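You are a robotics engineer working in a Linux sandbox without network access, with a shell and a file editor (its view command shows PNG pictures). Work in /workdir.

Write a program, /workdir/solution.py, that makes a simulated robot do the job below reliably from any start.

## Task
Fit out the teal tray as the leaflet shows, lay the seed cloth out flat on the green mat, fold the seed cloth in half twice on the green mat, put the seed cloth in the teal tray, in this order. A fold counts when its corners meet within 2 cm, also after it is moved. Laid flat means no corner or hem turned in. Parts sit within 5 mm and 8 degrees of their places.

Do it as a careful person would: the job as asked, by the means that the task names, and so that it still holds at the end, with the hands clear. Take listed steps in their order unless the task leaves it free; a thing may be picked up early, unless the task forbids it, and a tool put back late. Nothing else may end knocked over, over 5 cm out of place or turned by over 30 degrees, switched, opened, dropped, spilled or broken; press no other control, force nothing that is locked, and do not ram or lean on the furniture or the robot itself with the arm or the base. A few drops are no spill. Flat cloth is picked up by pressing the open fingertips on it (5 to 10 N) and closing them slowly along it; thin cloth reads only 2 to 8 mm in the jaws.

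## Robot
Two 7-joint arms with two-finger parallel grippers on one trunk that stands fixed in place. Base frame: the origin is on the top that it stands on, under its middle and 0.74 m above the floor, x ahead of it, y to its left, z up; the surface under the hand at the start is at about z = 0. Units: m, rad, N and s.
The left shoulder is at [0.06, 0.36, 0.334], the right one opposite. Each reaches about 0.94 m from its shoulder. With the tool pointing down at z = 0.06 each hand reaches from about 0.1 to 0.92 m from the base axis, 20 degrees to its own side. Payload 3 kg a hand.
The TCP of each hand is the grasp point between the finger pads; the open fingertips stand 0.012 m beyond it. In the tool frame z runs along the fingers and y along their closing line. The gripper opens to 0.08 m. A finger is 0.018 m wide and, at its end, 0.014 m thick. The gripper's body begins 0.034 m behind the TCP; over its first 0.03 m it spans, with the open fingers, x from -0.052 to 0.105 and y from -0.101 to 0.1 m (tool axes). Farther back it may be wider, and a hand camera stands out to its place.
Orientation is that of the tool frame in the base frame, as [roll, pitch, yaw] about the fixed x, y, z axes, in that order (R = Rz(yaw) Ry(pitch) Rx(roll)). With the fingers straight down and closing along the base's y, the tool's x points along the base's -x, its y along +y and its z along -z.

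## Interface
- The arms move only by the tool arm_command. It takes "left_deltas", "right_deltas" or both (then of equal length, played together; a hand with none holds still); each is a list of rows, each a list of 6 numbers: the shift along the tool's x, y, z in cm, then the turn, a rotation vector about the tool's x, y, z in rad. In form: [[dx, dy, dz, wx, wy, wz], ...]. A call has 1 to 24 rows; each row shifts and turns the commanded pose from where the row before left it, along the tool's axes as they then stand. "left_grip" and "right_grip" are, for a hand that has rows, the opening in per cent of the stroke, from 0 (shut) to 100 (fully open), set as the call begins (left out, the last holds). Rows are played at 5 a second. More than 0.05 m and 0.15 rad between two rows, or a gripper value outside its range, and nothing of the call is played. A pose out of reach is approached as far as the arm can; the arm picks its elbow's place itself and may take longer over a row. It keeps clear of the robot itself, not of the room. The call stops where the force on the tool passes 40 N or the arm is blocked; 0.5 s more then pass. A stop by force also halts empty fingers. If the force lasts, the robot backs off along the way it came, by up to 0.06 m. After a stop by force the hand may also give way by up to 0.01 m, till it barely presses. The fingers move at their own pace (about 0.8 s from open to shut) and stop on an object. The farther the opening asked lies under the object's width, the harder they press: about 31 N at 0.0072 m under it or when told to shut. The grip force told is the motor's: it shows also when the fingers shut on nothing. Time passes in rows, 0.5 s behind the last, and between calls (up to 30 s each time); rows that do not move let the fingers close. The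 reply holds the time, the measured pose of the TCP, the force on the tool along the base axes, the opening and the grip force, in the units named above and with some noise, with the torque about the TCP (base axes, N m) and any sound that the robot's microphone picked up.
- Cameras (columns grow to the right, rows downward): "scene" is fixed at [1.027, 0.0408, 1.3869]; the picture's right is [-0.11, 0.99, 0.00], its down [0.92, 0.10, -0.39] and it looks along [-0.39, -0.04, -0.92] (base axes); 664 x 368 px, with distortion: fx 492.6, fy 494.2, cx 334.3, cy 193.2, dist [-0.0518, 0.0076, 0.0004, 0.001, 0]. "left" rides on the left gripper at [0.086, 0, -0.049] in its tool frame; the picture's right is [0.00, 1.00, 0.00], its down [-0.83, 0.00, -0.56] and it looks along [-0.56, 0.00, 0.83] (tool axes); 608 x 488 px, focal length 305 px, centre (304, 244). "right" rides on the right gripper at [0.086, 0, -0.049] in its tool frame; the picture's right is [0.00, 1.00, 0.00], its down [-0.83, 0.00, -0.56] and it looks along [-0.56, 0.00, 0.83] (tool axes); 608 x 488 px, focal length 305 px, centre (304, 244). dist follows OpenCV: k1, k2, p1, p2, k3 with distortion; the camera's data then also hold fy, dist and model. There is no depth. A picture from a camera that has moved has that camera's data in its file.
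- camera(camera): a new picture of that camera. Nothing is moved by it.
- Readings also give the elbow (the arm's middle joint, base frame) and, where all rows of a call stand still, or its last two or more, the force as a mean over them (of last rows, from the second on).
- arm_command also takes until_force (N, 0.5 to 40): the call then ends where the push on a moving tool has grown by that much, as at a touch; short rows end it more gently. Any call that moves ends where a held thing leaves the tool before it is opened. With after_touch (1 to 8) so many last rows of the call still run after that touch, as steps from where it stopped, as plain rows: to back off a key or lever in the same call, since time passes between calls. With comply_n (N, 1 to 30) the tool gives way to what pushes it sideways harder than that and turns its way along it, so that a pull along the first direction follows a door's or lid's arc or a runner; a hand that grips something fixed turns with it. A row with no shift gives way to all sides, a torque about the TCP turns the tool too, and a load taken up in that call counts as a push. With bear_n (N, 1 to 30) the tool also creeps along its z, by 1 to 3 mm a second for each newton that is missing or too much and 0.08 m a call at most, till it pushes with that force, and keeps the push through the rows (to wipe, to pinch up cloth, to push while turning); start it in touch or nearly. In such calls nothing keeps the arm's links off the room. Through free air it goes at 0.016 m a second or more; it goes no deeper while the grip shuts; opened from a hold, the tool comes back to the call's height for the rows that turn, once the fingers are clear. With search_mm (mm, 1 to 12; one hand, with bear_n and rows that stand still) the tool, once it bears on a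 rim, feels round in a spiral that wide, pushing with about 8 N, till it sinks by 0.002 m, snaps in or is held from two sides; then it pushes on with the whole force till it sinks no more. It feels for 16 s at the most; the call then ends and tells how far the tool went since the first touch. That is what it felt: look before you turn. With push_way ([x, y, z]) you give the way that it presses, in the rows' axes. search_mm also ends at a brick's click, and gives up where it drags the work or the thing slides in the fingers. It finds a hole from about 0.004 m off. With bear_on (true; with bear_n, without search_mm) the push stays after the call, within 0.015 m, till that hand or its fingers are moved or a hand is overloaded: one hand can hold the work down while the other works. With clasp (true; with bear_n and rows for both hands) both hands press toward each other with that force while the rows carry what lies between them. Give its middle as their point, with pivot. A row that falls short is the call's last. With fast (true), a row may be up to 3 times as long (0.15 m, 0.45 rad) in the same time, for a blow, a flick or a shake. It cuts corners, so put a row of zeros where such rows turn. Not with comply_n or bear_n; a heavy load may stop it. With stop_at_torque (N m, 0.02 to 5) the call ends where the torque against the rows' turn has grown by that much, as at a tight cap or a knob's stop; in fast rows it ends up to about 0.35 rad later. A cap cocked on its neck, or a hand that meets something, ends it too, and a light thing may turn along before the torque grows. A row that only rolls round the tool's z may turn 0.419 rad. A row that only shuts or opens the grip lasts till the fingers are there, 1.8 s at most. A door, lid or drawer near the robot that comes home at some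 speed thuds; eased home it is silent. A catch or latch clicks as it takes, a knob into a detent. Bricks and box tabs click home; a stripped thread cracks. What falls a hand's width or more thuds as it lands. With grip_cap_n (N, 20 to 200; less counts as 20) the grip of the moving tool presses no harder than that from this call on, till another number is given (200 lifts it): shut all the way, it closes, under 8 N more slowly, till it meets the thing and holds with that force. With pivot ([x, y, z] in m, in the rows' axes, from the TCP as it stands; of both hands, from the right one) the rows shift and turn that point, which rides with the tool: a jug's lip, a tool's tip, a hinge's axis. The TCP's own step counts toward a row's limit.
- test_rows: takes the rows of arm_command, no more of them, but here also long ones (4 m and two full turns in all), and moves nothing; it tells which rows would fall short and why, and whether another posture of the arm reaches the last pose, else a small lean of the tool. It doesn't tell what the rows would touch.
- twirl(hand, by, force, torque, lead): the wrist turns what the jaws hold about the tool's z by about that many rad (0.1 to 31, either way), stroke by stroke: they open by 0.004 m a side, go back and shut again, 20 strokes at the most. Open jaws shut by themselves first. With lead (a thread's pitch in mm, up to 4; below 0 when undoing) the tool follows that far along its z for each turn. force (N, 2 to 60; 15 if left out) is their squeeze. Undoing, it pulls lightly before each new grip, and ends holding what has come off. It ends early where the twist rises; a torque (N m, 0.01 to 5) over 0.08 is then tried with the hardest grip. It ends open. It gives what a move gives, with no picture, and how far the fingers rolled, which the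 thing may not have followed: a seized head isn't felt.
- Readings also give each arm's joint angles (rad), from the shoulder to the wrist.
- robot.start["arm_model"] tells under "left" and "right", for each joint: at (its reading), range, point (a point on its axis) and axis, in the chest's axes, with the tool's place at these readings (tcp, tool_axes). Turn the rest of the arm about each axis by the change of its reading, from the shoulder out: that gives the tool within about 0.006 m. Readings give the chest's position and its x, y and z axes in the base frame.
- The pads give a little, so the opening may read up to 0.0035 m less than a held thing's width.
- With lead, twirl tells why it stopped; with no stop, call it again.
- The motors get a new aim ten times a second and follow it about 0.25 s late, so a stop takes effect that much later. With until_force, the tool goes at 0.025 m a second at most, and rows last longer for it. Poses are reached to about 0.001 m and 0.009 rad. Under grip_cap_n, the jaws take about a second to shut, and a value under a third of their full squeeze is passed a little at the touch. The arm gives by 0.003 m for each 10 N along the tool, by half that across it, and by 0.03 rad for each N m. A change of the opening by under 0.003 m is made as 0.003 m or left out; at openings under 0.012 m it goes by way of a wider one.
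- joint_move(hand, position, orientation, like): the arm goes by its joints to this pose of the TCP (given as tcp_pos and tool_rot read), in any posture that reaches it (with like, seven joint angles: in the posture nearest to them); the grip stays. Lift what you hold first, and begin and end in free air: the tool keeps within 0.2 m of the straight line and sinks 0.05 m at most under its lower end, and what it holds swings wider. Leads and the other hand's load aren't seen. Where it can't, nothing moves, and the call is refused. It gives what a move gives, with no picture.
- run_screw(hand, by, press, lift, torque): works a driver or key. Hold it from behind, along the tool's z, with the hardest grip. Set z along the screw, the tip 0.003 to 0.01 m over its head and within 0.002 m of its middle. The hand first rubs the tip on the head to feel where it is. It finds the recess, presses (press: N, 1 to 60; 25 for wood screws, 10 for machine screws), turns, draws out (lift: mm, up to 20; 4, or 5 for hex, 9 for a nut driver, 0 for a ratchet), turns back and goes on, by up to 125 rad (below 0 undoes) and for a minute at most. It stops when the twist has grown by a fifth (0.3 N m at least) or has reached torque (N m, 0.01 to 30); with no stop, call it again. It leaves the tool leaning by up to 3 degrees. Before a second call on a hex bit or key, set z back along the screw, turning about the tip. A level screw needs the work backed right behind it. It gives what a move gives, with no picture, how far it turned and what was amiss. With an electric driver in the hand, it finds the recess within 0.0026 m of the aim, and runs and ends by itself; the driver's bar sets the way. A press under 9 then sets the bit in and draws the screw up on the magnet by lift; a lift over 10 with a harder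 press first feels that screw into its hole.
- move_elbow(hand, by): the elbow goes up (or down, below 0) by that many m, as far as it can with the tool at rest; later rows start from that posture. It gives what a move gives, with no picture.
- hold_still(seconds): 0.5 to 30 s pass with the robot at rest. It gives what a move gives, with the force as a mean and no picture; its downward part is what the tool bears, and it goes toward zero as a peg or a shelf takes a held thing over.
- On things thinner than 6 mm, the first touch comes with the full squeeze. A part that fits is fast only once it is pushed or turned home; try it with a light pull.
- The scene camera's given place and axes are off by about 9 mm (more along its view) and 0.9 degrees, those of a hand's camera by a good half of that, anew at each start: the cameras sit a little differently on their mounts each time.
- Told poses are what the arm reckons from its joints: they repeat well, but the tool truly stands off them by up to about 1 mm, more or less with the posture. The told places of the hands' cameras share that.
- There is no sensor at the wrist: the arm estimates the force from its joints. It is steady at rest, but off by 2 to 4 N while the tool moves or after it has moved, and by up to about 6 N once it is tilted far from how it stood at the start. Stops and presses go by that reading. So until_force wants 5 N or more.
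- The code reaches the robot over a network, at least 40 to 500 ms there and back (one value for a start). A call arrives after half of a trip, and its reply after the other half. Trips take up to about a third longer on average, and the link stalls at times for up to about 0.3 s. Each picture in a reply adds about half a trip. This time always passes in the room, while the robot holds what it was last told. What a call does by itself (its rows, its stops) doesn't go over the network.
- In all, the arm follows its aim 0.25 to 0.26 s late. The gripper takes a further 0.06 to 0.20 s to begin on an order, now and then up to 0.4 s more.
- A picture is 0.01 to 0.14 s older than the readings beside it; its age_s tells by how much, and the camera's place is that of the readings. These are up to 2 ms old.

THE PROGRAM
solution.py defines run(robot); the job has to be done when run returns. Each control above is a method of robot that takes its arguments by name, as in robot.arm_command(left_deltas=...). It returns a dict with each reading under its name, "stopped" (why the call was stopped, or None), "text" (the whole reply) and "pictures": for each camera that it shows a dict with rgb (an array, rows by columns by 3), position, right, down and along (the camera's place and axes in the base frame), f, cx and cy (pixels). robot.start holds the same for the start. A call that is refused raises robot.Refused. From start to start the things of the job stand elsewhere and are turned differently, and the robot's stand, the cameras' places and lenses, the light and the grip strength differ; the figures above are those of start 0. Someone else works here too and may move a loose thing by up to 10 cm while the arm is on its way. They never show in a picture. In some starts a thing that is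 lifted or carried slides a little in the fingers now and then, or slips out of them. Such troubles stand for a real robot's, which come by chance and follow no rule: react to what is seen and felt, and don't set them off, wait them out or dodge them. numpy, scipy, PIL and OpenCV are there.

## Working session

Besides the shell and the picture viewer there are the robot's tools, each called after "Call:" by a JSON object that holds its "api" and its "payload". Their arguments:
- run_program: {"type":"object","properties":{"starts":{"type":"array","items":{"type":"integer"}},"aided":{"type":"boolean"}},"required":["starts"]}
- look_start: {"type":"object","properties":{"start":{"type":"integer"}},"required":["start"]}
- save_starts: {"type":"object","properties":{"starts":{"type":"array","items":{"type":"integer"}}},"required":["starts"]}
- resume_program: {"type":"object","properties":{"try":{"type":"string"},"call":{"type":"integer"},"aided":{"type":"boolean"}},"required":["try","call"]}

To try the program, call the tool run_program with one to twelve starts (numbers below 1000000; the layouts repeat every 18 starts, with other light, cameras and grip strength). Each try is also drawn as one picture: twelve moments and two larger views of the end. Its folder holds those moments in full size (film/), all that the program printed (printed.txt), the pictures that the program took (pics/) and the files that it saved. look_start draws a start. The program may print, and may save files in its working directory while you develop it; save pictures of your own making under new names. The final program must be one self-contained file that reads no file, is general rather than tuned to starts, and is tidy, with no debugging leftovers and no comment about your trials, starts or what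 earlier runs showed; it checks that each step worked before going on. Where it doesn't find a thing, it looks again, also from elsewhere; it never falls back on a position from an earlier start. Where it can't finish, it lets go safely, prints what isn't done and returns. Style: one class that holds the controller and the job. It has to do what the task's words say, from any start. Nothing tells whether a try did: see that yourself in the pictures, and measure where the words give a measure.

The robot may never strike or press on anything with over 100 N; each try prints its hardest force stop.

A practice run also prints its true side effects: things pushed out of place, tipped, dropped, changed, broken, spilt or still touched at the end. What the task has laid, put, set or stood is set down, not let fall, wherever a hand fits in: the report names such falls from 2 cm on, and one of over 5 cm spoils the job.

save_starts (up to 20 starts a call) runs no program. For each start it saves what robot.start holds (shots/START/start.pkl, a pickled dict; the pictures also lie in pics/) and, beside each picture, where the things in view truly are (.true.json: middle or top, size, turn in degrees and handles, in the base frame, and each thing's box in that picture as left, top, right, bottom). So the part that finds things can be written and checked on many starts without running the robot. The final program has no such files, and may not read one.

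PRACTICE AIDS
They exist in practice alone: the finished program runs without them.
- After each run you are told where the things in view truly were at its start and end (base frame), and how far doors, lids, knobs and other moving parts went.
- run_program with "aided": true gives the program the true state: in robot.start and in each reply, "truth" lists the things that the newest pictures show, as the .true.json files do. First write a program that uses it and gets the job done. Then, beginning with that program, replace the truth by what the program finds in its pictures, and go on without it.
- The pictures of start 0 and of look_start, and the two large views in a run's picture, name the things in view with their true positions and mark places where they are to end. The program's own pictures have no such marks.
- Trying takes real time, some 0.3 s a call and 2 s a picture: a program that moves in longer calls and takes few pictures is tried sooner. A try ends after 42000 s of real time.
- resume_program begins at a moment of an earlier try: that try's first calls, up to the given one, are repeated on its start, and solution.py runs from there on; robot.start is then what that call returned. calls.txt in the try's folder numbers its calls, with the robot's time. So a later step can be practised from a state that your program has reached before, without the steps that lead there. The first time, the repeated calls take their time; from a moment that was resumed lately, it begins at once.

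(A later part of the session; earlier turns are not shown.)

View /workdir/runs/140_start112/film.png

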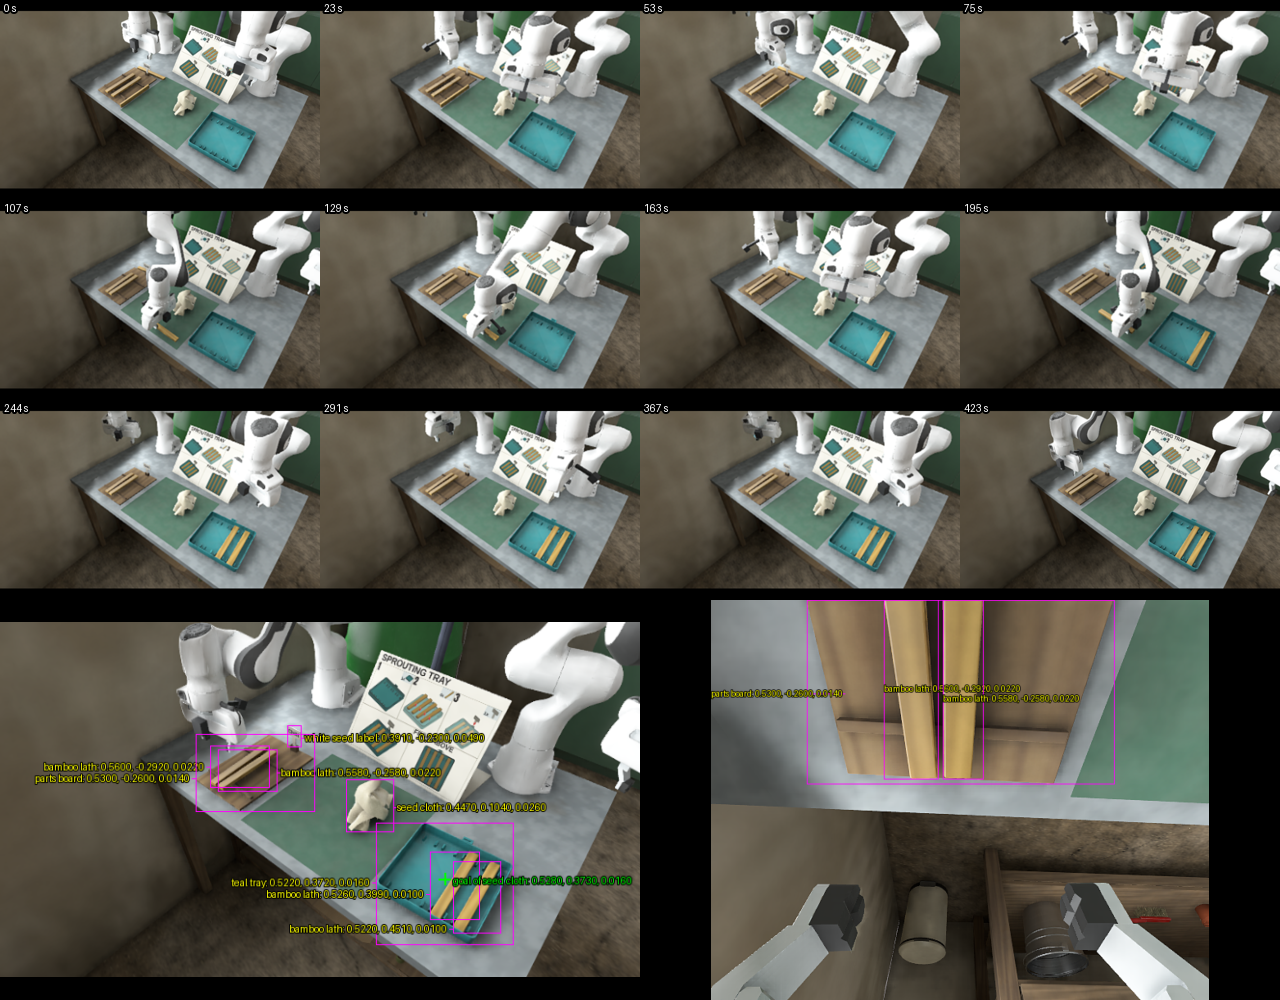

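View /workdir/runs/140_start116/film.png

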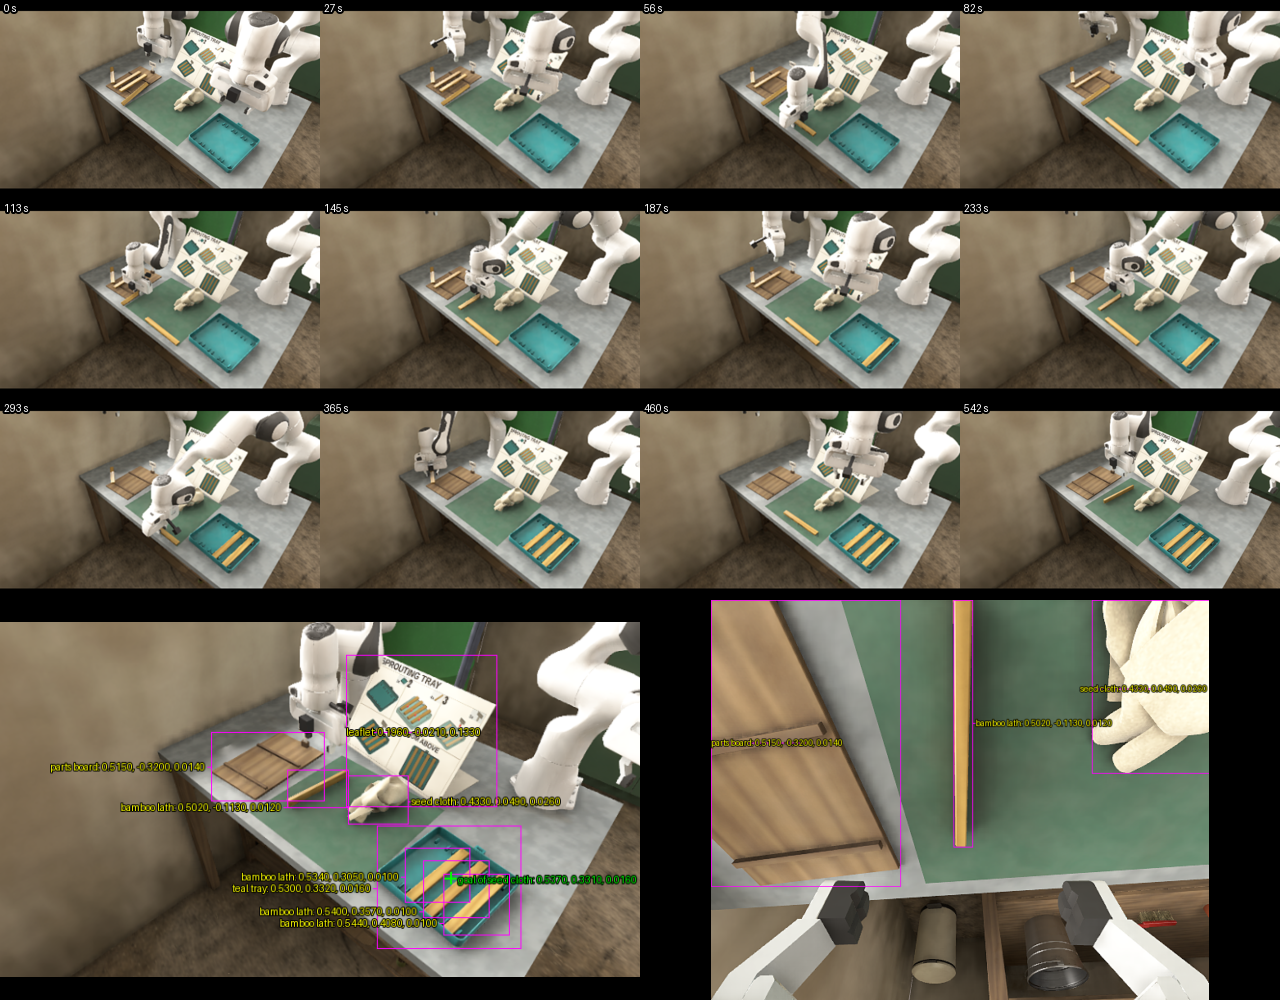

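```bash
cd /workdir && cat src/f_parts.py
```

```text
        self.leaflet = locate_leaflet([self.corrected(view) for view in views[2:4]], self.mat)

    def table(self, pitch=0.004, ahead=0.27):
        return table_grid((0.16, self.mat[1] - 0.64), (self.mat[0] + ahead, self.mat[1] + 0.56), pitch)

    def seat(self, slot):
        return beside(self.tray, (0.0, slot), TRAY_FLOOR + LATH[2] / 2)

    def look_round(self, wider=0.0):
        """Find the tray, the board, the laths and the free part of the mat, from three sides; returns the views."""
        self.rise(HANDS)
        views = []
        for x, aside, z, yaw, pitch in ((0.41, 0.38, 0.33, 0.4, -0.2), (0.5, 0.47, 0.33, 1.57, -0.15), (0.66, 0.25, 0.31, 2.8, -0.1)):
            self.move({hand: camera_pose((x, self.mat[1] + max(aside - wider, 0.25) * SIDE[hand]), z + wider / 2, -yaw * SIDE[hand], pitch)
                       for hand in HANDS}, opening=STROKE)
            views += [self.look(hand) for hand in HANDS]
            self.unwind()
        grid = self.table()
        allowed = np.ones(grid.shape[:2], np.float32)
        if self.leaflet is not None:
            allowed[(grid @ self.leaflet.normal < self.leaflet.depth) & (np.abs(grid[..., 1] - self.mat[1]) < 0.24)] = 0
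        self.tray = locate_tray(views[0::2], grid)
        self.board = locate_board(views[1::2], grid[:-15])
        self.laths = locate_laths(views, grid, allowed, [] if self.tray is None else [self.seat(slot) for slot in SLOTS])
        green = np.any([sample(mat_mask(view.rgb).astype(np.float32), project(view, at(grid, 0.0))) > 0.5 for view in views], 0)
        taken = (covered(grid - self.mat[:2], self.mat[2], np.full(2, self.mat[3] - 0.02), 0.004) > 0.5) & ~green
        self.clearance = 0.004 * cv2.distanceTransform((~taken).astype(np.uint8), cv2.DIST_L2, 3)
        PARTS(self)
        return views

    def clear_of_cloth(self, spots):
        """How far spots are from whatever lay on the mat at the last look round."""
        return sample(self.clearance, (spots - self.table()[0, 0])[..., ::-1] / 0.004, 1.0)

    def see_tray(self, hand):
        """Find the tray afresh from above; returns the view."""
        for z in (0.27, 0.37, 0.3):
            self.travel(hand, camera_pose(beside(self.tray, (-0.06, 0.0), 0.0), z, self.tray[3], -0.25))
            view = self.look(hand)
            tray = locate_tray([view], self.table())
            if tray is not None:
                moved, self.tray = np.linalg.norm((tray - self.tray)[:2]), tray
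                TRAYERR(self)
                if moved < 0.02:
                    return view
        raise Trouble("the tray was not found")

    def tray_stayed(self, hand):
        """Whether the tray is still where it was seen."""
        tray, share = fit_tray([self.look(hand)], self.tray)
        NOTE('   stayed', np.round((tray - self.tray)[[0, 1, 3]] * 1000, 1), round(share, 2))
        ahead, aside = (tray - self.tray)[:2] @ turned(self.tray[3])[:2, :2]
        return share > 0.3 and abs(ahead) < 0.01 and abs(aside) < 0.004

    # ------------------------------------------------------------ moving rigid things

    def rise(self, hands):
        low = {hand: raised(self.aim[hand], SAFE_HEIGHT - self.aim[hand][2]) for hand in hands
               if self.aim[hand][2] < SAFE_HEIGHT - 0.03}
        if low:
            self.move(low, step=0.03)

    def travel(self, hand, goal):
        """Take one hand to a pose by a way that is clear of the table's things, and park the other."""
        other, start = OTHER[hand], self.aim[hand]
        holding = self.width(hand) < STROKE - 0.01 and self.state[hand + "_grasp_force"] > 5
        self.rise([other])
        parked = pose((0.5, self.mat[1] + SIDE[other] * 0.53 + 0.03), 0.38, -0.3 * SIDE[other])
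        if np.linalg.norm(self.aim[other] - parked) > 0.02:
            self.move({other: parked})
        ends = [raised(p, max(SAFE_HEIGHT - p[2], 0.0)) for p in (start, goal)]
        lane = [shifted(p, (0.46 - p[0], SIDE[hand] * max(-0.29 - SIDE[hand] * p[1], 0.0))) if p[0] < 0.46 else p for p in ends]
        path = [ends[0], *lane, ends[1], goal]
        if np.linalg.norm((goal - start)[:2]) < 0.12 and min(start[2], goal[2]) > 0.1:
            path = [goal]
        path = [p for p, before in zip(path, [start] + path) if np.linalg.norm(p - before) > 1e-4] or [goal]
        (self.carry if holding else self.move)({hand: path}, step=0.035, rest=1)
        if np.linalg.norm(self.aim[hand] - goal) > 0.004:
            self.move({hand: raised(self.aim[hand], max(0.2 - self.aim[hand][2], 0.0))})
            self.unwind()
            self.move({hand: [ends[1], goal]}, step=0.025, rest=1)
        if np.linalg.norm(self.aim[hand] - goal) > 0.004:
            raise Trouble("the " + hand + " hand could not get to its place")

    def lower(self, hand, goal, clear):
        """Bring a hand down to a pose, feeling its way over the last stretch; returns by how much it fell short."""
        if self.aim[hand][2] > goal[2] + clear + 0.002 and self.move({hand: raised(goal, clear)}, step=0.02):
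            return clear
        for _ in range(4):
            before = self.measured(hand)[2]
            self.move({hand: goal}, step=0.004, until_force=7)
            if self.measured(hand)[2] - goal[2] < 0.006 or before - self.measured(hand)[2] < 0.003:
                break
        LOG('lowered', self, [hand])
        return self.measured(hand)[2] - goal[2]

    def release(self, hand, opening):
        """Take the weight off the fingertips, open them and draw them back."""
        for _ in range(GIVE_UP):
            self.move({hand: raised(self.aim[hand], 0.001)})
            if not self.stay([hand], 1, opening=opening):
                break
        self.move({hand: shifted(raised(self.aim[hand], 0.06), -0.06 * tool_axes(self.aim[hand])[:2, 2])}, step=0.02)

    def set_down(self, hand):
        """Lower whatever a hand holds on to the mat, and let it go."""
        place = pose(self.mat[:2] + [0.03, 0.06 * SIDE[hand]], TIP + 0.004, self.aim[hand][3])
        self.move({hand: [raised(self.aim[hand], max(0.22 - self.aim[hand][2], 0.0)), raised(place, max(self.aim[hand][2], 0.2))]})
        self.lower(hand, pose(self.aim[hand], place[2], *self.aim[hand][3:]), 0.1)
        self.release(hand, min(self.width(hand) + 0.03, STROKE))

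    # ------------------------------------------------------------ the laths

    def lath_grips(self, hand, lath, offsets):
        """The ways in which a hand can take a lath, the best first; an offset puts its middle ahead of the fingers."""
        grips, boxes = [], self.boxes(lath)
        jaws = ((0.046, 0.0), (0.039, 0.0), (0.032, 0.0), (0.036, 0.005), (0.036, -0.005))
        for turns, offset, (opening, aside) in product(range(-2, 3), offsets, jaws):
            place = pose(lath, lath[2], lath[3] + turns * np.pi, lath[4] * (-1) ** turns)
            p = bringing(pose((offset, aside), 0.0, 0.0), place)
            if not in_reach(hand, p):
                continue
            tips = finger_points(p, opening)
            floor = max([0.001] + [size[2] for box, size in boxes if beyond_box(tips, box, size).min() < 0.0025])
            depth = min(p[2] - floor - 0.0015, 0.003)
            bite = depth + (0.006 if abs(lath[5]) < 0.25 else 0.003 if abs(lath[5]) < 1.0 else 0.009)
            p[2] += TIP - depth
            missed = sum(np.linalg.norm((miss - p)[:2]) < 0.012 for miss in self.misses)
            if self.room_at(p, skip=lath) > 0.008 and self.room_at(raised(p, 0.1), STROKE) > 0.008 and bite > -0.001:
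                worth = 100 * bite + 10 * opening - 20 * abs(aside) - 2 * abs(offset) - 0.05 * abs(p[3] + SIDE[hand] * 0.9) - 0.4 * missed
                grips.append(SimpleNamespace(pose=p, opening=opening, bite=bite, worth=worth,
                                             held=pose((offset, 0.0), depth - TIP, 0.0)))
        return sorted(grips, key=lambda grip: -grip.worth)

    def seating_grips(self, lath):
        """The grips with which the left hand can put a lath straight into the tray."""
        grips = self.lath_grips("left", lath, (0.04,)) if abs(lath[5]) < 0.3 and abs(lath[4]) < 0.04 else []
        return [grip for grip in grips if grip.bite > 0.007 and np.linalg.norm(grip.pose[:2] - shoulder("left")) < 0.75]

    def take_lath(self, hand, lath, grip):
        """Take a lath, after a last look at it from just above."""
        self.move({hand: self.aim[hand]}, opening=STROKE)
        self.travel(hand, raised(grip.pose, 0.1))
        view = self.look(hand)
        now, share = fit_lath([view], [yellowness(view)], lath, [0.01, 0.01, FIXED, 0.05, FIXED, FIXED], (16, 8, 4, 2))
        NOTE('   hover', hand, np.round((now - lath)[[0, 1, 3]] * 1000, 1), round(share, 2), 'bite %.1f open %.0f s %.0f' % (grip.bite * 1000, grip.opening * 1000, grip.held[0] * 1000))
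        if share < 0.25 or np.linalg.norm((now - lath)[:2]) > 0.025:
            raise Trouble("the lath is no longer where it was seen")
        goal = shifted(grip.pose, now - lath) + [0, 0, 0, now[3] - lath[3], 0, 0]
        goal[:2] += (turned(now[3] - lath[3]) - np.eye(3))[:2, :2] @ (grip.pose - lath)[:2]
        self.stay([hand], 1, opening=grip.opening)
        short = self.lower(hand, goal, 0.025)
        if short < grip.bite - 0.0015:
            self.stay([hand], 1, opening=0.0)
            LOG('shut', self, [hand])
            self.move({hand: raised(self.aim[hand], 0.008)}, step=0.004)
            if 0.008 < self.width(hand) < 0.029:
                self.laths = [other for other in self.laths if other is not lath]
                self.carry({hand: raised(self.aim[hand], 0.06)}, step=0.02)
                LOG('lifted', self, [hand])
                return grip.held - [0, 0, max(short, 0.0), 0, 0, 0]
        self.misses.append(grip.pose)
        self.release(hand, grip.opening)
        raise Trouble("a lath could not be taken")

    def free_place(self, hand, held):
        """Where on the mat a hand can lay its lath for the left hand."""
        places = np.array([pose(self.mat[:2] + [x, y], LATH[2] / 2, yaw)
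                           for x, y, yaw in product(*[np.arange(-0.165, 0.17, 0.015)] * 2, np.pi / 4 * np.arange(-4, 5))])
        along, across = (places[:, None, :2] + np.linspace(-0.109, 0.109, 9)[:, None] * way(places[:, 3] + turn).T[:, None]
                         for turn in (0.0, np.pi / 2))
        own, hands = self.clear_of_cloth(along), self.clear_of_cloth(across)
        worth = (np.minimum(own.min(1), 0.07) + 0.01 * np.minimum(hands / 0.02, 1).sum(1)
                 - 0.003 * np.abs(places[:, 3] - self.aim[hand][3]) - 0.1 * np.abs(places[:, 1] - self.mat[1] - 0.08))
        for k in np.argsort(-worth):
            if (own[k].min() < 0.02 or np.abs(along[k] - self.mat[:2]).max() > self.mat[3] / 2 - 0.03
                    or any(beyond_box(along[k], box, size).min() < 0.05 for box, size in self.boxes())):
                continue
            p = bringing(held, places[k])
            if in_reach(hand, p) and self.room_at(p) > 0.003 and self.seating_grips(places[k]):
                return places[k]
        raise Trouble("there is no room on the mat for a lath")

    def lay_lath(self, hand, held):
        """Lay a held lath flat on the mat; returns its place. One that is held on edge is then tipped over."""
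        place = self.free_place(hand, held)
        goal = bringing(held, place)
        NOTE('   stage', np.round(place, 3), np.round(goal, 3))
        if self.width(hand) > 0.017:
            self.travel(hand, raised(goal, 0.1))
            self.lower(hand, raised(goal, -0.002), 0.018)
        else:
            side = left_of(way(goal[3])) * np.sign(cross(way(goal[3]), self.mat[:2] - goal[:2]) or 1.0)
            goal = shifted(goal, -0.018 * side)
            self.travel(hand, raised(goal, 0.1))
            self.lower(hand, raised(goal, 0.004), 0.018)
            self.stay([hand], 1, opening=0.05)
            start = pose(goal, TIP + 0.018, goal[3])
            self.move({hand: [start, shifted(start, 0.036 * side)]}, step=0.006, rest=1)
        self.release(hand, 0.05)
        return place

    def lath_in_hand(self, hand, held):
        """How a lath lies in a hand, seen against the mat, or None if its end is out of sight."""
        self.carry({hand: shifted(self.aim[hand], -0.2 * left_of(way(self.tray[3])))}, rest=1)
        view = seen_from_hand(self.look(hand), self.measured(hand))
        image = yellowness(view)
        points = np.linspace([-0.095, 0, 0], [-0.03, 0, 0], 131) + [0, 0, held[2]]
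        yellow = sample(image, project(view, points)[None])[0] > 0.3
        if yellow[:12].any() or not yellow.any():
            return None
        guess = held + [points[yellow.argmax(), 0] + LATH[0] / 2 - held[0], 0, 0, 0, 0, 0]
        now, share = fit_lath([view], [image], guess, [0.01, 0.001, 0.002, FIXED, 0.05, FIXED], (24, 10, 5, 3), LATH - [0.001, 0.0013, 0.001])
        NOTE('   in hand', np.round(now * 1000, 1), round(share, 2), round(held[2] * 1000, 1))
        return now * [1, 0, 1, 0, 1, 0] if share > 0.4 else None

    def seat_lath(self, held, slot):
        """Lower the left hand's lath into a slot."""
        hand = "left"
        for _ in range(3):
            self.see_tray(hand)
            now = self.lath_in_hand(hand, held)
            if now is None:
                break
            goal = bringing(now, self.seat(slot))
            self.carry({hand: [raised(goal, 0.12), raised(goal, 0.07)]}, step=0.03, rest=1)
            if self.tray_stayed(hand):
                short = self.lower(hand, raised(goal, -0.003), 0.04) - 0.003
                NOTE('   short %.1f' % (short * 1000))
                if short < 0.005 and self.holds(hand):
                    self.release(hand, 0.031)
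                    return
            self.carry({hand: raised(self.aim[hand], 0.05)}, step=0.02)
        self.lay_lath(hand, held)

    def bring_lath(self, loose, slot):
        """Bring the handiest of the loose laths into a slot, by way of the mat if need be."""
        direct = [(grip.worth, lath, grip) for lath in loose for grip in self.seating_grips(lath)[:1]]
        if not direct:
            options = [(grip.worth - 2 * np.linalg.norm(lath[:2] - self.mat[:2]) - np.linalg.norm(lath[:2] - shoulder(hand)), hand, lath, grip)
                       for lath in loose for hand in HANDS for grip in self.lath_grips(hand, lath, np.arange(-0.09, 0.091, 0.015))[:1]]
            if not options:
                raise Trouble("no loose lath can be reached")
            _, hand, lath, grip = max(options, key=lambda option: option[0])
            lath = self.lay_lath(hand, self.take_lath(hand, lath, grip))
            direct = [(0.0, lath, self.seating_grips(lath)[0])]
        _, lath, grip = max(direct, key=lambda option: option[0])
        held = self.take_lath("left", lath, grip)
        if self.width("left") > 0.019:
            self.seat_lath(held, slot)
        else:
            self.lay_lath("left", held)

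    def fit_laths(self):
        """Fill the tray's four slots."""
        failures = 0
        for _ in range(ROUNDS):
            self.look_round(0.07 * (failures % 3))
            try:
                if self.tray is None:
                    raise Trouble("the tray was not found")
                self.label = None if self.board is None else beside(self.board, HOLDER, BOARD[2] + PLATE_HEIGHT)
                slots = [slot_of(lath, self.tray) for lath in self.laths]
                empty = [slot for slot in SLOTS if slot not in slots]
                if not empty:
                    return
                self.bring_lath([lath for lath, slot in zip(self.laths, slots) if slot is None], empty[0])
                failures = 0
            except Trouble as trouble:
                NOTE('TROUBLE', trouble)
                failures += 1
                if failures > GIVE_UP:
                    raise
        raise Trouble("the laths are not all in their slots")

    # ------------------------------------------------------------ the label

    def see_label(self, hand, label, lean, height):
        """Look from above at a label that should stand at a place; returns where it stands, or None."""
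        self.travel(hand, raised(pose(label, label[2], label[3], lean), height))
        place, share = fit_label(self.look(hand), label, [0.006, 0.006, FIXED, 0.05, FIXED, FIXED], 0.034)
        NOTE('   label', np.round(place * 1000, 1), round(share, 2), [(t['centre'], t['yaw'], t['tilt']) for t in TRUE(self, 'white seed label')])
        return place if share > 0.5 else None

    def take_label(self, hand, lean):
        """Take the label by the edges of its plate; returns its place in the hand."""
        self.move({hand: self.aim[hand]}, opening=STROKE)
        for height in (0.09, 0.05):
            place = self.see_label(hand, self.label, lean, height)
            if place is None:
                raise Trouble("the label was not found")
            self.label = place
        held = pose((0.0, 0.0), -0.004, 0.0, lean)
        if self.lower(hand, bringing(held, place), 0.03) < 0.005:
            self.stay([hand], 1, opening=0.0)
            LOG('shut', self, [hand])
            if abs(self.width(hand) - PLATE[1]) < 0.006:
                self.label = None
                self.carry({hand: raised(self.aim[hand], 0.035)}, step=0.008)
                return held
        self.release(hand, STROKE)
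        raise Trouble("the label could not be taken")

    def seat_label(self, hand, held):
        """Lower a held label into the tray's pocket."""
        for _ in range(5):
            self.see_tray(hand)
            seat = beside(self.tray, POCKET, POCKET_FLOOR + PLATE_HEIGHT)
            self.carry({hand: [raised(bringing(held, seat), z) for z in (0.09, 0.042)]}, step=0.025, rest=1)
            view = self.look(hand)
            held = locate_held_label(seen_from_hand(view, self.measured(hand)), held)
            if abs(held[4]) > 0.4:
                raise Trouble("the label has swung in the fingers")
            pocket = locate_pocket(view, self.tray)
            if pocket is not None:
                seat[:2] = pocket
                goal = bringing(held, seat)
                self.carry({hand: raised(goal, 0.032)}, step=0.005, rest=1)
                if self.lower(hand, raised(goal, -0.005), 0.04) > 0.012:
                    self.stay([hand], 3, bear_n=12, search_mm=4, push_way=(-UP @ tool_axes(goal)).tolist())
                    LOG('searched', self, [hand])
                    self.lower(hand, pose(self.aim[hand], goal[2] - 0.005, *goal[3:]), 0.04)
                NOTE('   short %.1f' % ((self.measured(hand)[2] - goal[2]) * 1000))
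                if abs(self.measured(hand)[2] - goal[2]) < 0.0042 and self.holds(hand):
                    self.release(hand, 0.07)
                    self.label = seat
                    return
            self.carry({hand: raised(self.aim[hand], 0.04)}, step=0.01)
        raise Trouble("the label would not go into the pocket")

    def fallen_grips(self, hand, label):
        """The ways in which a hand can take the fallen label by two edges, of its stake or beside it; the best first."""
        grips = []
        spots = [((-offset, 0.0), 0.0, STAKE[1]) for offset in (0.046, 0.036, 0.028)]
        spots += [((0.0, aside), np.pi / 2, PLATE[2]) for aside in (0.02, -0.02)]
        for turns, pitch, (spot, turn, width) in product(range(-2, 3), (0.0, 0.32, -0.32), spots):
            turn += turns * np.pi
            point = label[:3] + turned(*label[3:])[:, :2] @ spot
            p = backed(pose(point, point[2] - PLATE[0] / 2 + 0.007 * abs(pitch), label[3] + turn, pitch), TIP)
            held = np.array([*(label - p)[:3] @ tool_axes(p) @ FLIP, -turn, pitch, 0.0])
            room = min(self.room_at(raised(p, 0.004), width + 0.012), self.room_at(backed(p, 0.024), width + 0.036))
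            missed = sum(np.linalg.norm((miss - p)[:2]) < 0.006 for miss in self.misses)
            if in_reach(hand, p) and room > 0.0005:
                worth = (20 * held[0] * (hand == "right") - 40 * spot[0] - 0.1 * abs(p[3] + SIDE[hand] * 0.9)
                         - 10 * abs(pitch) - 4 * missed)
                grips.append(SimpleNamespace(pose=p, held=held, width=width, worth=worth))
        return sorted(grips, key=lambda grip: -grip.worth)

    def take_fallen(self, hand, label):
        """Take the fallen label with the fingertips just clear of what it lies on; returns its place in the hand."""
        grip = self.fallen_grips(hand, label)[0]
        self.move({hand: self.aim[hand]}, opening=STROKE)
        self.travel(hand, raised(grip.pose, 0.09))
        view = self.look(hand)
        now, share = fit_fallen_label([view], [whiteness(view)], label, [0.006, 0.006, FIXED, 0.1, FIXED, FIXED])
        NOTE('   hover label', hand, np.round(now * 1000).tolist(), round(share, 2), grip.held[:2].round(3), [(t['centre'], t['yaw'], t['tilt']) for t in TRUE(self, 'white seed label')])
        if share < 0.3:
            raise Trouble("the label is no longer where it was seen")
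        self.stay([hand], 1, opening=grip.width + 0.012)
        goal = bringing(grip.held, pose(now, now[2], now[3]))
        self.lower(hand, raised(goal, max(-0.007, TIP - 0.002 - goal[2])), 0.025)
        self.stay([hand], 2)
        LOG('down', self, [hand])
        self.move({hand: pose(self.aim[hand], self.measured(hand)[2], *goal[3:])}, rest=1)
        for gap in (grip.width + 0.003, grip.width - 0.001, 0.0):
            self.stay([hand], 2, opening=gap)
        self.move({hand: raised(self.aim[hand], 0.01)}, step=0.004)
        LOG('lifted', self, [hand]); FULL(self, 'stake', hand)
        if abs(self.width(hand) - grip.width) > 0.005:
            self.misses.append(grip.pose)
            self.release(hand, grip.width + 0.012)
            raise Trouble("the fallen label could not be taken")
        return grip.held

    def can_pass(self, label):
        """Whether the fallen label lies flat, and so that the right hand can take its stake with the plate ahead."""
        grips = self.fallen_grips("right", label)[:1]
        return np.abs(label[4:]).max() < 0.08 and any(grip.held[0] > 0.04 and not grip.held[4] for grip in grips)

    def lay_label(self, hand, held):
        """Lay the label on a free part of the mat, ready for the right hand; returns its place."""
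        places = np.array([pose(self.mat[:2] + [x, y], PLATE[0] / 2, yaw)
                           for x, y, yaw in product(*[np.arange(-0.12, 0.13, 0.02)] * 2, held[3] + np.pi / 4 * np.arange(-4, 5))])
        room = self.clear_of_cloth(places[:, None, :2] + np.linspace(-0.09, 0.0, 4)[:, None] * way(places[:, 3]).T[:, None])
        worth = np.minimum(room.min(1), 0.08) + 0.05 * places[:, 0] - 0.003 * np.abs(places[:, 3] - held[3] - self.aim[hand][3])
        for place in places[np.argsort(-worth)]:
            goal = bringing(held, place)
            if in_reach(hand, goal) and self.room_at(goal, STROKE) > 0.003 and self.can_pass(place):
                self.travel(hand, raised(goal, 0.1))
                self.lower(hand, raised(goal, 0.001), 0.025)
                self.release(hand, self.width(hand) + 0.012)
                return np.append(place[:3], [wrap(place[3]), 0.0, 0.0])
        raise Trouble("there is no room on the mat for the label")

    def pass_label(self, label):
        """Pick up the fallen label and pass it to the left hand, which takes its plate; returns its place in that hand."""
        if not self.can_pass(label):
            options = [(grip.worth - 5 * abs(np.linalg.norm(arm_of(hand, grip.pose)) - 0.6), hand)
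                       for hand in HANDS for grip in self.fallen_grips(hand, label)[:1]]
            if not options:
                raise Trouble("the fallen label cannot be reached")
            hand = max(options)[1]
            label = self.lay_label(hand, self.take_fallen(hand, label))
        given = pose(self.take_fallen("right", label), PLATE[0] / 2 - TIP, 0.0)
        held = pose((0.0, 0.0), -0.004, 0.0, -0.2)
        offer, take = (bringing(place, pose(self.mat[:2] + [0.06, 0.08], 0.22, side * np.pi / 2, -np.pi / 4 + 0.1 * side))
                       for place, side in ((given, 1), (held, -1)))
        upright = pose(offer, offer[2], offer[3])
        self.travel("right", upright)
        self.unwind()
        self.carry({"right": offer})
        self.move({"left": [backed(take, 0.14), backed(take, 0.05)]}, opening=STROKE, rest=1)
        self.carry({"right": offer})
        if self.move({"left": take}, step=0.01, rest=1) or np.linalg.norm((self.aim["left"] - take)[:3]) > 0.004:
            raise Trouble("the hands could not meet")
        for gap in (PLATE[1] + 0.004, 0.0):
            self.stay(["left"], 2, opening=gap)
        LOG('passing', self); NOTE('   joints', *[self.state[h + '_joint angles'] for h in HANDS])
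        self.stay(["right"], 2, opening=STAKE[1] + 0.012)
        self.move({"right": [backed(offer, 0.06), shifted(raised(upright, 0.05), (0.0, -0.16))]}, step=0.02)
        self.carry({"left": pose(take[:2] + [0.0, 0.08], take[2], take[3])})
        return held

    def bring_label(self, fallen):
        """Bring the label to the tray's pocket, from where it has fallen or else from its holder on the board."""
        if fallen is not None:
            hand, self.label = "left", None
            held = self.pass_label(fallen)
        else:
            self.label = beside(self.board, HOLDER, BOARD[2] + PLATE_HEIGHT)
            hand, lean = label_hand(self.label, beside(self.tray, POCKET, 0.0))
            held = self.take_label(hand, lean)
        NOTE('   label by', hand)
        self.seat_label(hand, held)

    def label_is_seated(self):
        seat = beside(self.tray, POCKET, POCKET_FLOOR + PLATE_HEIGHT)
        hand, lean = label_hand(seat)
        self.label = seat if any(self.see_label(hand, seat, lean, height) is not None for height in (0.08, 0.05)) else None
        return self.label is not None

    def fit_label(self):
        """Stand the label in the tray's pocket."""
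        fallen = None
        for attempt in range(1, 2 * GIVE_UP):
            try:
                if self.tray is None or (self.board is None and fallen is None):
                    raise Trouble("the tray or the board was not found")
                if attempt > 1 and self.label_is_seated():
                    return
                self.bring_label(fallen)
                if self.label_is_seated():
                    return
            except Trouble as trouble:
                NOTE('TROUBLE', trouble)
                self.withdraw()
            fallen = locate_fallen_label(self.look_round(0.07 * (attempt % 3)), self.table(0.002, 0.18))
        raise Trouble("the label is not in the tray's pocket")
```

```bash
cd /workdir && cat src/a_head.py src/e_class.py
```

```text
"""Fit out the sprouting tray, lay the seed cloth flat, fold it twice and put it in the tray."""
from contextlib import suppress
from itertools import combinations, product
from types import SimpleNamespace

import cv2
import numpy as np
from scipy.optimize import least_squares
from scipy.spatial.transform import Rotation

HANDS = ("left", "right")
SIDE = {"left": 1.0, "right": -1.0}
OTHER = {"left": "right", "right": "left"}
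UP = np.array([0.0, 0.0, 1.0])
ROWS = 24

# The hand, in its tool frame (m).
TIP = 0.012
STROKE = 0.08
CAMERA_MOUNT = np.array([0.086, 0.0, -0.049])
FLIP = np.diag([-1.0, 1.0, -1.0])
HAND_BOXES = (((-0.034, -0.101, -0.12), (0.034, 0.101, -0.034)),
              ((-0.052, -0.025, -0.12), (0.105, 0.025, -0.034)))
# From the shoulder to the wrist: any nearer, and the elbow swings back to the wall.
REACH = (0.35, 0.79)
SAFE_HEIGHT = 0.17
# Nearer to its shoulder than this, an arm is too stiff to press gently on the table.
STIFF_RANGE = 0.425

# The things of the job (m).
CLOTH = 0.313
TRAY = np.array([0.229, 0.229, 0.031])
TRAY_FLOOR = 0.004
SLOTS = (0.078, 0.026, -0.026, -0.078)
POCKET = np.array([-0.1218, 0.0])
POCKET_FLOOR = 0.012
POCKET_THROAT = 0.0295
BOARD = np.array([0.3, 0.2, 0.008])
RIBS = (-0.04, 0.1)
HOLDER = np.array([-0.1395, 0.03])
LATH = np.array([0.218, 0.024, 0.012])
PLATE = np.array([0.002, 0.056, 0.032])
STAKE = np.array([0.002, 0.014, 0.05])
PLATE_HEIGHT = STAKE[2] + PLATE[2] / 2

# How hard the fingertips press on cloth that they pinch up (N).
PINCH_FORCE = 8
# A pinch across a hem: how far inside it the inner fingertip stands, and the opening (m).
HEM_DEPTH = 0.034
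HEM_OPENING = 0.044
# The opening with which the folded cloth is taken, and what four layers read at least in the jaws.
WIDE_OPENING = 0.07
FOUR_LAYERS = 0.0025
# The opening that straddles the folded cloth's ridge, and how much deeper than the spine that then sits in the jaws.
RIDGE_OPENING = 0.06
RIDGE_DEPTH = 0.008
# How far inside a hem the shut fingers stand as they begin to smooth it out.
SWEEP_DEPTH = 0.085
# The height at which the fingers glide just clear of one layer of cloth, and their opening then.
GLIDE_HEIGHT = 0.0158
GLIDE_OPENING = 0.025
# The skew of the flat cloth that makes up for how its layers shift as the second fold is laid down.
BEST_SKEW = -0.004

STEPS = ("fit out the tray", "lay the cloth flat", "fold the cloth twice", "put the cloth in the tray")
# How often a thing is tried: failures in a row, rounds of looking for laths, passes and
# sweeps in laying the cloth flat, and fresh starts with the cloth.
GIVE_UP = 4
ROUNDS = 16
PASSES = 24
SWEEPS = 6
FRESH_STARTS = 8

# The mat's colour as log(G/R), log(G/B); every picture is balanced to it.
MAT_CHROMA = np.array([0.27, 0.16])


# ---------------------------------------------------------------- geometry

def unit(v):
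    v = np.asarray(v, float)
    return v / np.maximum(np.linalg.norm(v, axis=-1, keepdims=True), 1e-12)


def wrap(angle, period=2 * np.pi):
    return (angle + period / 2) % period - period / 2


def ramp(values, low, high):
    return np.clip((values - low) / (high - low), 0, 1)


def heading(v):
    return float(np.arctan2(v[1], v[0]))


def way(angle):
    return np.array([np.cos(angle), np.sin(angle)])


def cross(a, b):
    return a[..., 0] * b[..., 1] - a[..., 1] * b[..., 0]


def at(xy, z):
    xy = np.asarray(xy, float)[..., :2]
    return np.concatenate([xy, np.broadcast_to(z, xy.shape[:-1])[..., None]], -1)


def turned(yaw, pitch=0.0, roll=0.0):
    return Rotation.from_euler("xyz", [roll, pitch, yaw]).as_matrix()


def pose(xy, z, yaw, pitch=0.0, roll=0.0):
    """A hand's pose: fingers down, the camera behind them as seen along yaw.

    Pitch swings the fingertips ahead and roll swings them to the left. Yaw is not wrapped.
    """
    return np.array([xy[0], xy[1], z, yaw, pitch, roll], float)


def leaning(xy, z, yaw, lean):
    """A pose whose fingertips are swung away from the robot, whatever its yaw."""
    return pose(xy, z, yaw, lean * np.cos(yaw), -lean * np.sin(yaw))


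def tool_axes(p):
    return Rotation.from_euler("yxz", [-p[4], p[5], p[3]]).as_matrix() @ FLIP


def raised(p, by):
    return p + [0, 0, by, 0, 0, 0]


def backed(p, by):
    """A pose drawn back along its fingers."""
    return p - [*(by * tool_axes(p)[:, 2]), 0, 0, 0]


def shifted(p, by):
    return p + [by[0], by[1], 0, 0, 0, 0]


def left_of(v):
    return np.array([-v[1], v[0]])


def beside(place, offset, z):
    """The upright place at an offset in a thing's own level axes."""
    return pose(place[:2] + turned(place[3])[:2, :2] @ offset, z, place[3])


def bringing(held, goal):
    """The hand's pose that has a thing at a goal, given the thing's place in the hand's upright axes."""
    p = pose(goal, goal[2], goal[3] - held[3], held[4] - goal[4], goal[5])
    p[:3] -= tool_axes(p) @ FLIP @ held[:3]
    return p


def camera_pose(xy, z, yaw, pitch=0.0, roll=0.0):
    """The pose that puts a hand's camera at a point."""
    p = pose(xy, z, yaw, pitch, roll)
    p[:3] -= tool_axes(p) @ CAMERA_MOUNT
    return p


def in_steps(paths, step):
    """The hands' paths, cut alike into steps that are short enough for a row."""
    lines = {hand: [path[:1]] for hand, path in paths.items()}
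    for leg in range(1, len(next(iter(paths.values())))):
        spans = [path[leg] - path[leg - 1] for path in paths.values()]
        count = max(max(np.linalg.norm(span[:3]) / step, np.linalg.norm(span[3:]) / 0.125, 1) for span in spans)
        for hand, path in paths.items():
            lines[hand].append(np.linspace(path[leg - 1], path[leg], int(np.ceil(count)) + 1)[1:])
    return {hand: np.vstack(line) for hand, line in lines.items()}


def outline(corners, spacing, inset=0.0):
    """Points along a level polygon (anticlockwise), with their tangents and outward normals."""
    points, tangents = [], []
    for a, b in zip(corners, np.roll(corners, -1, 0)):
        length = np.linalg.norm(b - a)
        steps = np.linspace(inset, length - inset, spacing)[:, None]
        points.append(a + steps * unit(b - a))
        tangents.append(np.tile(unit(b - a), (spacing, 1)))
    tangents = np.vstack(tangents)
    return np.vstack(points), tangents, np.cross(tangents, UP)


def rectangle(centre, yaw, length, width, z=0.0):
    signs = np.array([[-1, -1], [1, -1], [1, 1], [-1, 1]])
    return at(np.asarray(centre)[:2] + (signs * [length / 2, width / 2]) @ turned(yaw)[:2, :2].T, z)


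# ---------------------------------------------------------------- room for the hands

def hand_points(p):
    """Points on the hand's body and camera at a pose."""
    local = [np.array(list(product(*(np.linspace(a, b, n) for a, b, n in zip(low, high, counts)))))
             for (low, high), counts in zip(HAND_BOXES, ((3, 9, 3), (7, 3, 3)))]
    return p[:3] + np.vstack(local) @ tool_axes(p).T


def finger_points(p, opening):
    """Points on the ends of the two fingers at a pose."""
    spans = [sign * (opening / 2 + thick) for sign in (-1, 1) for thick in (0.0, 0.007, 0.014)]
    return p[:3] + np.array(list(product((-0.009, 0.0, 0.009), spans, (TIP,)))) @ tool_axes(p).T


def beyond_box(points, place, size):
    """Roughly how far points are beside an upright box."""
    return (np.abs((points[:, :2] - place[:2]) @ turned(place[3])[:2, :2]) - np.array(size[:2]) / 2).max(1)


def shoulder(hand):
    return np.array([0.06, 0.36 * SIDE[hand]])


def arm_of(hand, p):
    """From the shoulder to the wrist, as seen from above."""
    return p[:2] - 0.3 * tool_axes(p)[:2, 2] - shoulder(hand)


def in_reach(hand, p, margin=0.3):
    """Whether the wrist gets to a pose, and the last joint is in range there."""
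    arm = arm_of(hand, p)
    twist = SIDE[hand] * (p[3] - heading(arm))
    return REACH[0] < np.linalg.norm(arm) < REACH[1] and -3.64 + margin < twist < 2.07 - margin


def label_hand(*places):
    """The hand, and its pitch, that reaches a standing label most easily at some places."""
    return min((max(abs(np.linalg.norm(arm_of(hand, pose(p, 0.0, p[3], lean))) - 0.54) for p in places) + 0.1 * abs(lean), hand, lean)
               for hand in HANDS for lean in (-0.2, -0.1, 0.0, 0.1, 0.2))[1:]


def gap_between(left, right):
    """Roughly the least room between the two hands and forearms."""
    hands, arms = [], []
    for hand, p in zip(HANDS, (left, right)):
        hands.append(hand_points(p))
        wrist = p[:3] - 0.31 * tool_axes(p)[:, 2]
        back = shoulder(hand) - wrist[:2]
        rise = np.interp(np.linalg.norm(back), (0.35, 0.6, 0.8), (1.3, 0.6, 0.15))
        forearm = [wrist + at(unit(back) * d, rise * max(d - 0.09, 0.0)) for d in np.linspace(0, 0.33, 12)]
        housing = wrist + at(0.088 * unit(back) + 0.055 * left_of(unit(back)), 0.0)
        arms.append(np.vstack([np.linspace(p[:3] - 0.13 * tool_axes(p)[:, 2], wrist, 7), forearm, housing]))

    def least(a, b):
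        return np.linalg.norm(a[:, None] - b, axis=-1).min()

    return min(least(*hands) - 0.005, least(*arms) - 0.115,
               least(hands[0], arms[1]) - 0.06, least(hands[1], arms[0]) - 0.06)


def tilt(side, yaw, thickness, opening):
    """The roll that has the fingertip on one side so much higher than the other."""
    return np.sign(cross(way(yaw), side)) * thickness / (max(opening, 0.016) + 0.014)


def closing(opening):
    """The openings by which the jaws close slowly."""
    return [*np.linspace(opening, 0.0055, round(opening / 0.009) + 1), 0.0]


def hem_grip(hem, inward, yaw):
    """A pinch across a hem: one fingertip stays on the cloth while the other scrapes the hem up to it."""
    stages = [(pose(hem + (HEM_DEPTH - gap / 2) * inward, TIP + 0.01, yaw), gap) for gap in closing(HEM_OPENING)]
    return SimpleNamespace(pose=stages[0][0], opening=HEM_OPENING, stages=stages, astride=False)


def plain_grip(point, yaw, edge=None, pitch=0.0, opening=HEM_OPENING):
    """A pinch that gathers the cloth from both sides; it is astride where both fingertips stand beside the cloth."""
    p = pose(point, TIP + 0.01, yaw, pitch)
    astride = edge is not None and not any(encloses(edge, tip) for tip in finger_points(p, opening + 0.006))
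    return SimpleNamespace(pose=p, opening=opening, stages=[(p, gap) for gap in closing(opening)], astride=astride)


def stroke_to(hem, outward, yaw):
    """The poses of a stroke out over a hem, each with its opening.

    The inner fingertip stays where it is, and the outer one glides a layer higher.
    """
    return [(pose(hem + (opening / 2 - SWEEP_DEPTH) * outward, TIP + 0.003, yaw, 0.0, tilt(outward, yaw, 0.0026, opening)), opening)
            for opening in np.linspace(0.0, STROKE, 4)]


class Trouble(Exception):
    """A step of the job did not work."""


class SproutingTrayJob:
    """The controller and the job."""

    def __init__(self, robot):
        self.robot = robot
        self.state = robot.start
        self.aim = {hand: np.zeros(6) for hand in HANDS}
        self.aim = {hand: self.measured(hand) for hand in HANDS}
        self.gains = {hand: np.ones(3, np.float32) for hand in HANDS}
        self.mounts = {hand: np.zeros(6) for hand in HANDS}
        self.mat = self.leaflet = self.tray = self.board = self.label = self.clearance = None
        self.laths = []
        self.views = []
        self.misses = []
        self.done = 0

    # ------------------------------------------------------------ motion

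    def measured(self, hand):
        axes = Rotation.from_euler("xyz", self.state[hand + "_tool_rot"]).as_matrix()
        pitch, roll, yaw = Rotation.from_matrix(axes @ FLIP).as_euler("yxz")
        p = self.state[hand + "_tcp_pos"]
        return pose(p, p[2], self.aim[hand][3] + wrap(yaw - self.aim[hand][3]), -pitch, roll)

    def width(self, hand):
        return self.state[hand + "_gripper_width"]

    def force(self, hand):
        return np.array(self.state.get(hand + "_mean force", self.state[hand + "_force"]))

    def move(self, paths, step=0.045, opening=None, rest=0, **options):
        """Move hands together through their poses; returns why they were stopped, if they were.

        Cloth that settles in the jaws stops a call as if it had left them; the move then goes on.
        """
        if opening is not None:
            options.update({hand + "_grip": float(np.clip(100 * opening / STROKE, 0, 100)) for hand in paths})
        for _ in range(GIVE_UP):
            paths = self.play(in_steps({hand: np.vstack([self.aim[hand], path]) for hand, path in paths.items()}, step), rest, options)
            if "left the tool" not in (self.state["stopped"] or "") or not all(map(self.holds, paths)):
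                break
        return self.state["stopped"]

    def play(self, lines, rest, options):
        """Play lines of poses row by row; returns what is left of them after a stop."""
        rows = {hand: [self.row(a, b) for a, b in zip(line, line[1:])] + [[0.0] * 6] * rest for hand, line in lines.items()}
        last = len(next(iter(lines.values()))) - 1
        for first in range(0, last + rest, ROWS):
            self.state = self.robot.arm_command(**{hand + "_deltas": rows[hand][first:first + ROWS] for hand in lines}, **options)
            end, settled = min(first + ROWS, last), rest and first + ROWS > last
            for hand, line in lines.items():
                reached = self.measured(hand)
                astray = np.linalg.norm((reached - line[end])[:3]) > (0.002 if settled else 0.008)
                self.aim[hand] = reached if astray or self.state["stopped"] or "bear_n" in options else line[end]
            offs = np.max([np.linalg.norm((line - self.aim[hand])[:, :3], axis=1) for hand, line in lines.items()], 0)
            if self.state["stopped"] or offs[end] > 0.03:
                end = min(first + offs[min(first, last):end + 1].argmin() + 1, last)
                break
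        return {hand: line[end:] for hand, line in lines.items()}

    @staticmethod
    def row(start, end):
        axes = tool_axes(start)
        turn = Rotation.from_matrix(axes.T @ tool_axes(end)).as_rotvec()
        return [float(v) for v in (*(100 * (end - start)[:3] @ axes), *turn)]

    def holds(self, hand):
        return self.width(hand) > 0.0008

    def carry(self, paths, **options):
        """Move hands that hold something, and go no further if they lose it, are stopped or fall short."""
        stopped = self.move(paths, **options)
        if not all(map(self.holds, paths)):
            raise Trouble("what was held slipped from the fingers")
        short = max(np.linalg.norm((np.atleast_2d(path)[-1] - self.aim[hand])[:3]) for hand, path in paths.items())
        if (stopped or short > 0.02) and "until_force" not in options:
            raise Trouble(stopped or "a hand could not get to its place")

    def stay(self, hands, rows=1, **options):
        return self.move({hand: self.aim[hand] for hand in hands}, rest=rows - 1, **options)

    def unwind(self):
        """Bring raised arms that have wound themselves round at the shoulder or the wrist back to their plain posture."""
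        for hand, now in self.aim.items():
            joints = self.state[hand + "_joint angles"]
            wound = (abs(joints[2]) > 0.55 and now[2] > 0.16) or (abs(joints[4]) > 1.6 and now[2] > 0.15)
            for p in (now, pose((0.5, 0.4 * SIDE[hand]), 0.33, now[3])) if wound else ():
                out = SIDE[hand] * heading(arm_of(hand, p))
                with suppress(self.robot.Refused):
                    self.state = self.robot.joint_move(
                        hand=hand, position=p[:3].tolist(), like=[-out, 0.0, 0.0, 2.2, 0.0, 1.0, SIDE[hand] * p[3] - out],
                        orientation=Rotation.from_matrix(tool_axes(p)).as_euler("xyz").tolist())
                    self.aim[hand] = p
                if abs(self.state[hand + "_joint angles"][4]) < 1.6:
                    break

    def look(self, hand):
        return self.corrected(make_view(self.robot.camera(camera=hand)["pictures"][hand], hand, self.width(hand)))

    def corrected(self, view):
        view.rgb = np.where(view.rgb.min(-1, keepdims=True) > 250, view.rgb, view.rgb * self.gains[view.hand])
        return remounted(view, self.mounts[view.hand])

    def boxes(self, skip=None):
        """The rigid things on the table, as places and sizes of boxes that stand on it."""
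        boxes = [(lath, (*LATH[:2], lath_ends(lath)[:, 2].max() + LATH[2] / 2)) for lath in self.laths if lath is not skip]
        if self.board is not None:
            boxes += [(self.board, BOARD)] + [(beside(self.board, (x, 0.0), 0.0), (0.008, BOARD[1], 0.016)) for x in RIBS]
            boxes.append((beside(self.board, HOLDER, 0.0), (0.01, 0.022, 0.028)))
        if self.tray is not None:
            boxes += [(self.tray, (*TRAY[:2], TRAY_FLOOR)), (beside(self.tray, POCKET, 0.0), (0.014, 0.026, 0.034))]
            for sign in (-1, 1):
                boxes += [(beside(self.tray, (0.113 * sign, 0.0), 0.0), (0.004, *TRAY[1:])),
                          (beside(self.tray, (0.0, 0.113 * sign), 0.0), (TRAY[0], 0.004, TRAY[2]))]
        if self.label is not None and self.label is not skip:
            boxes.append((self.label, (0.01, PLATE[1], self.label[2] + PLATE[2] / 2)))
        return boxes

    def room_at(self, p, opening=None, skip=None):
        """The least room between a hand and the rigid things; its fingers count if an opening is given."""
        points = hand_points(p) if opening is None else np.vstack([hand_points(p), finger_points(p, opening)])
        rooms = [points[:, 1].min() - (self.mat[1] - 0.65)]
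        if self.leaflet is not None:
            ahead = points[:, :2] @ self.leaflet.normal - self.leaflet.depth + 0.48 * points[:, 2]
            aside = np.abs(points[:, 1] - self.mat[1]) - 0.28
            rooms.append(np.max([0.9 * ahead, aside, points[:, 2] - 0.27], 0).min())
        rooms += [np.maximum(beyond_box(points, place, size), points[:, 2] - size[2]).min() for place, size in self.boxes(skip)]
        return min(rooms)

    # ------------------------------------------------------------ finding the way about

    def survey(self):
        """Find the mat, and calibrate both cameras on its edges."""
        for x, aside, z in ((0.44, 0.24, 0.40), (0.5, 0.18, 0.45), (0.42, 0.32, 0.45)):
            self.move({hand: camera_pose((x, aside * SIDE[hand]), z, 0.0, -0.3) for hand in HANDS}, opening=STROKE)
            views = [self.look(hand) for hand in HANDS]
            mat = locate_mat(views)
            if mat is not None:
                break
        else:
            raise Trouble("the green mat was not found")
        for ahead, aside, z, yaw in ((0.0, 0.26, 0.27, 1.57), (0.15, 0.2, 0.32, 2.6)):
            self.move({hand: camera_pose(mat[:2] + [ahead, aside * SIDE[hand]], z, -yaw * SIDE[hand], -0.1)
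                       for hand in HANDS})
            views += [self.look(hand) for hand in HANDS]
        self.gains, self.mounts, self.mat = calibrate(views, mat)
```

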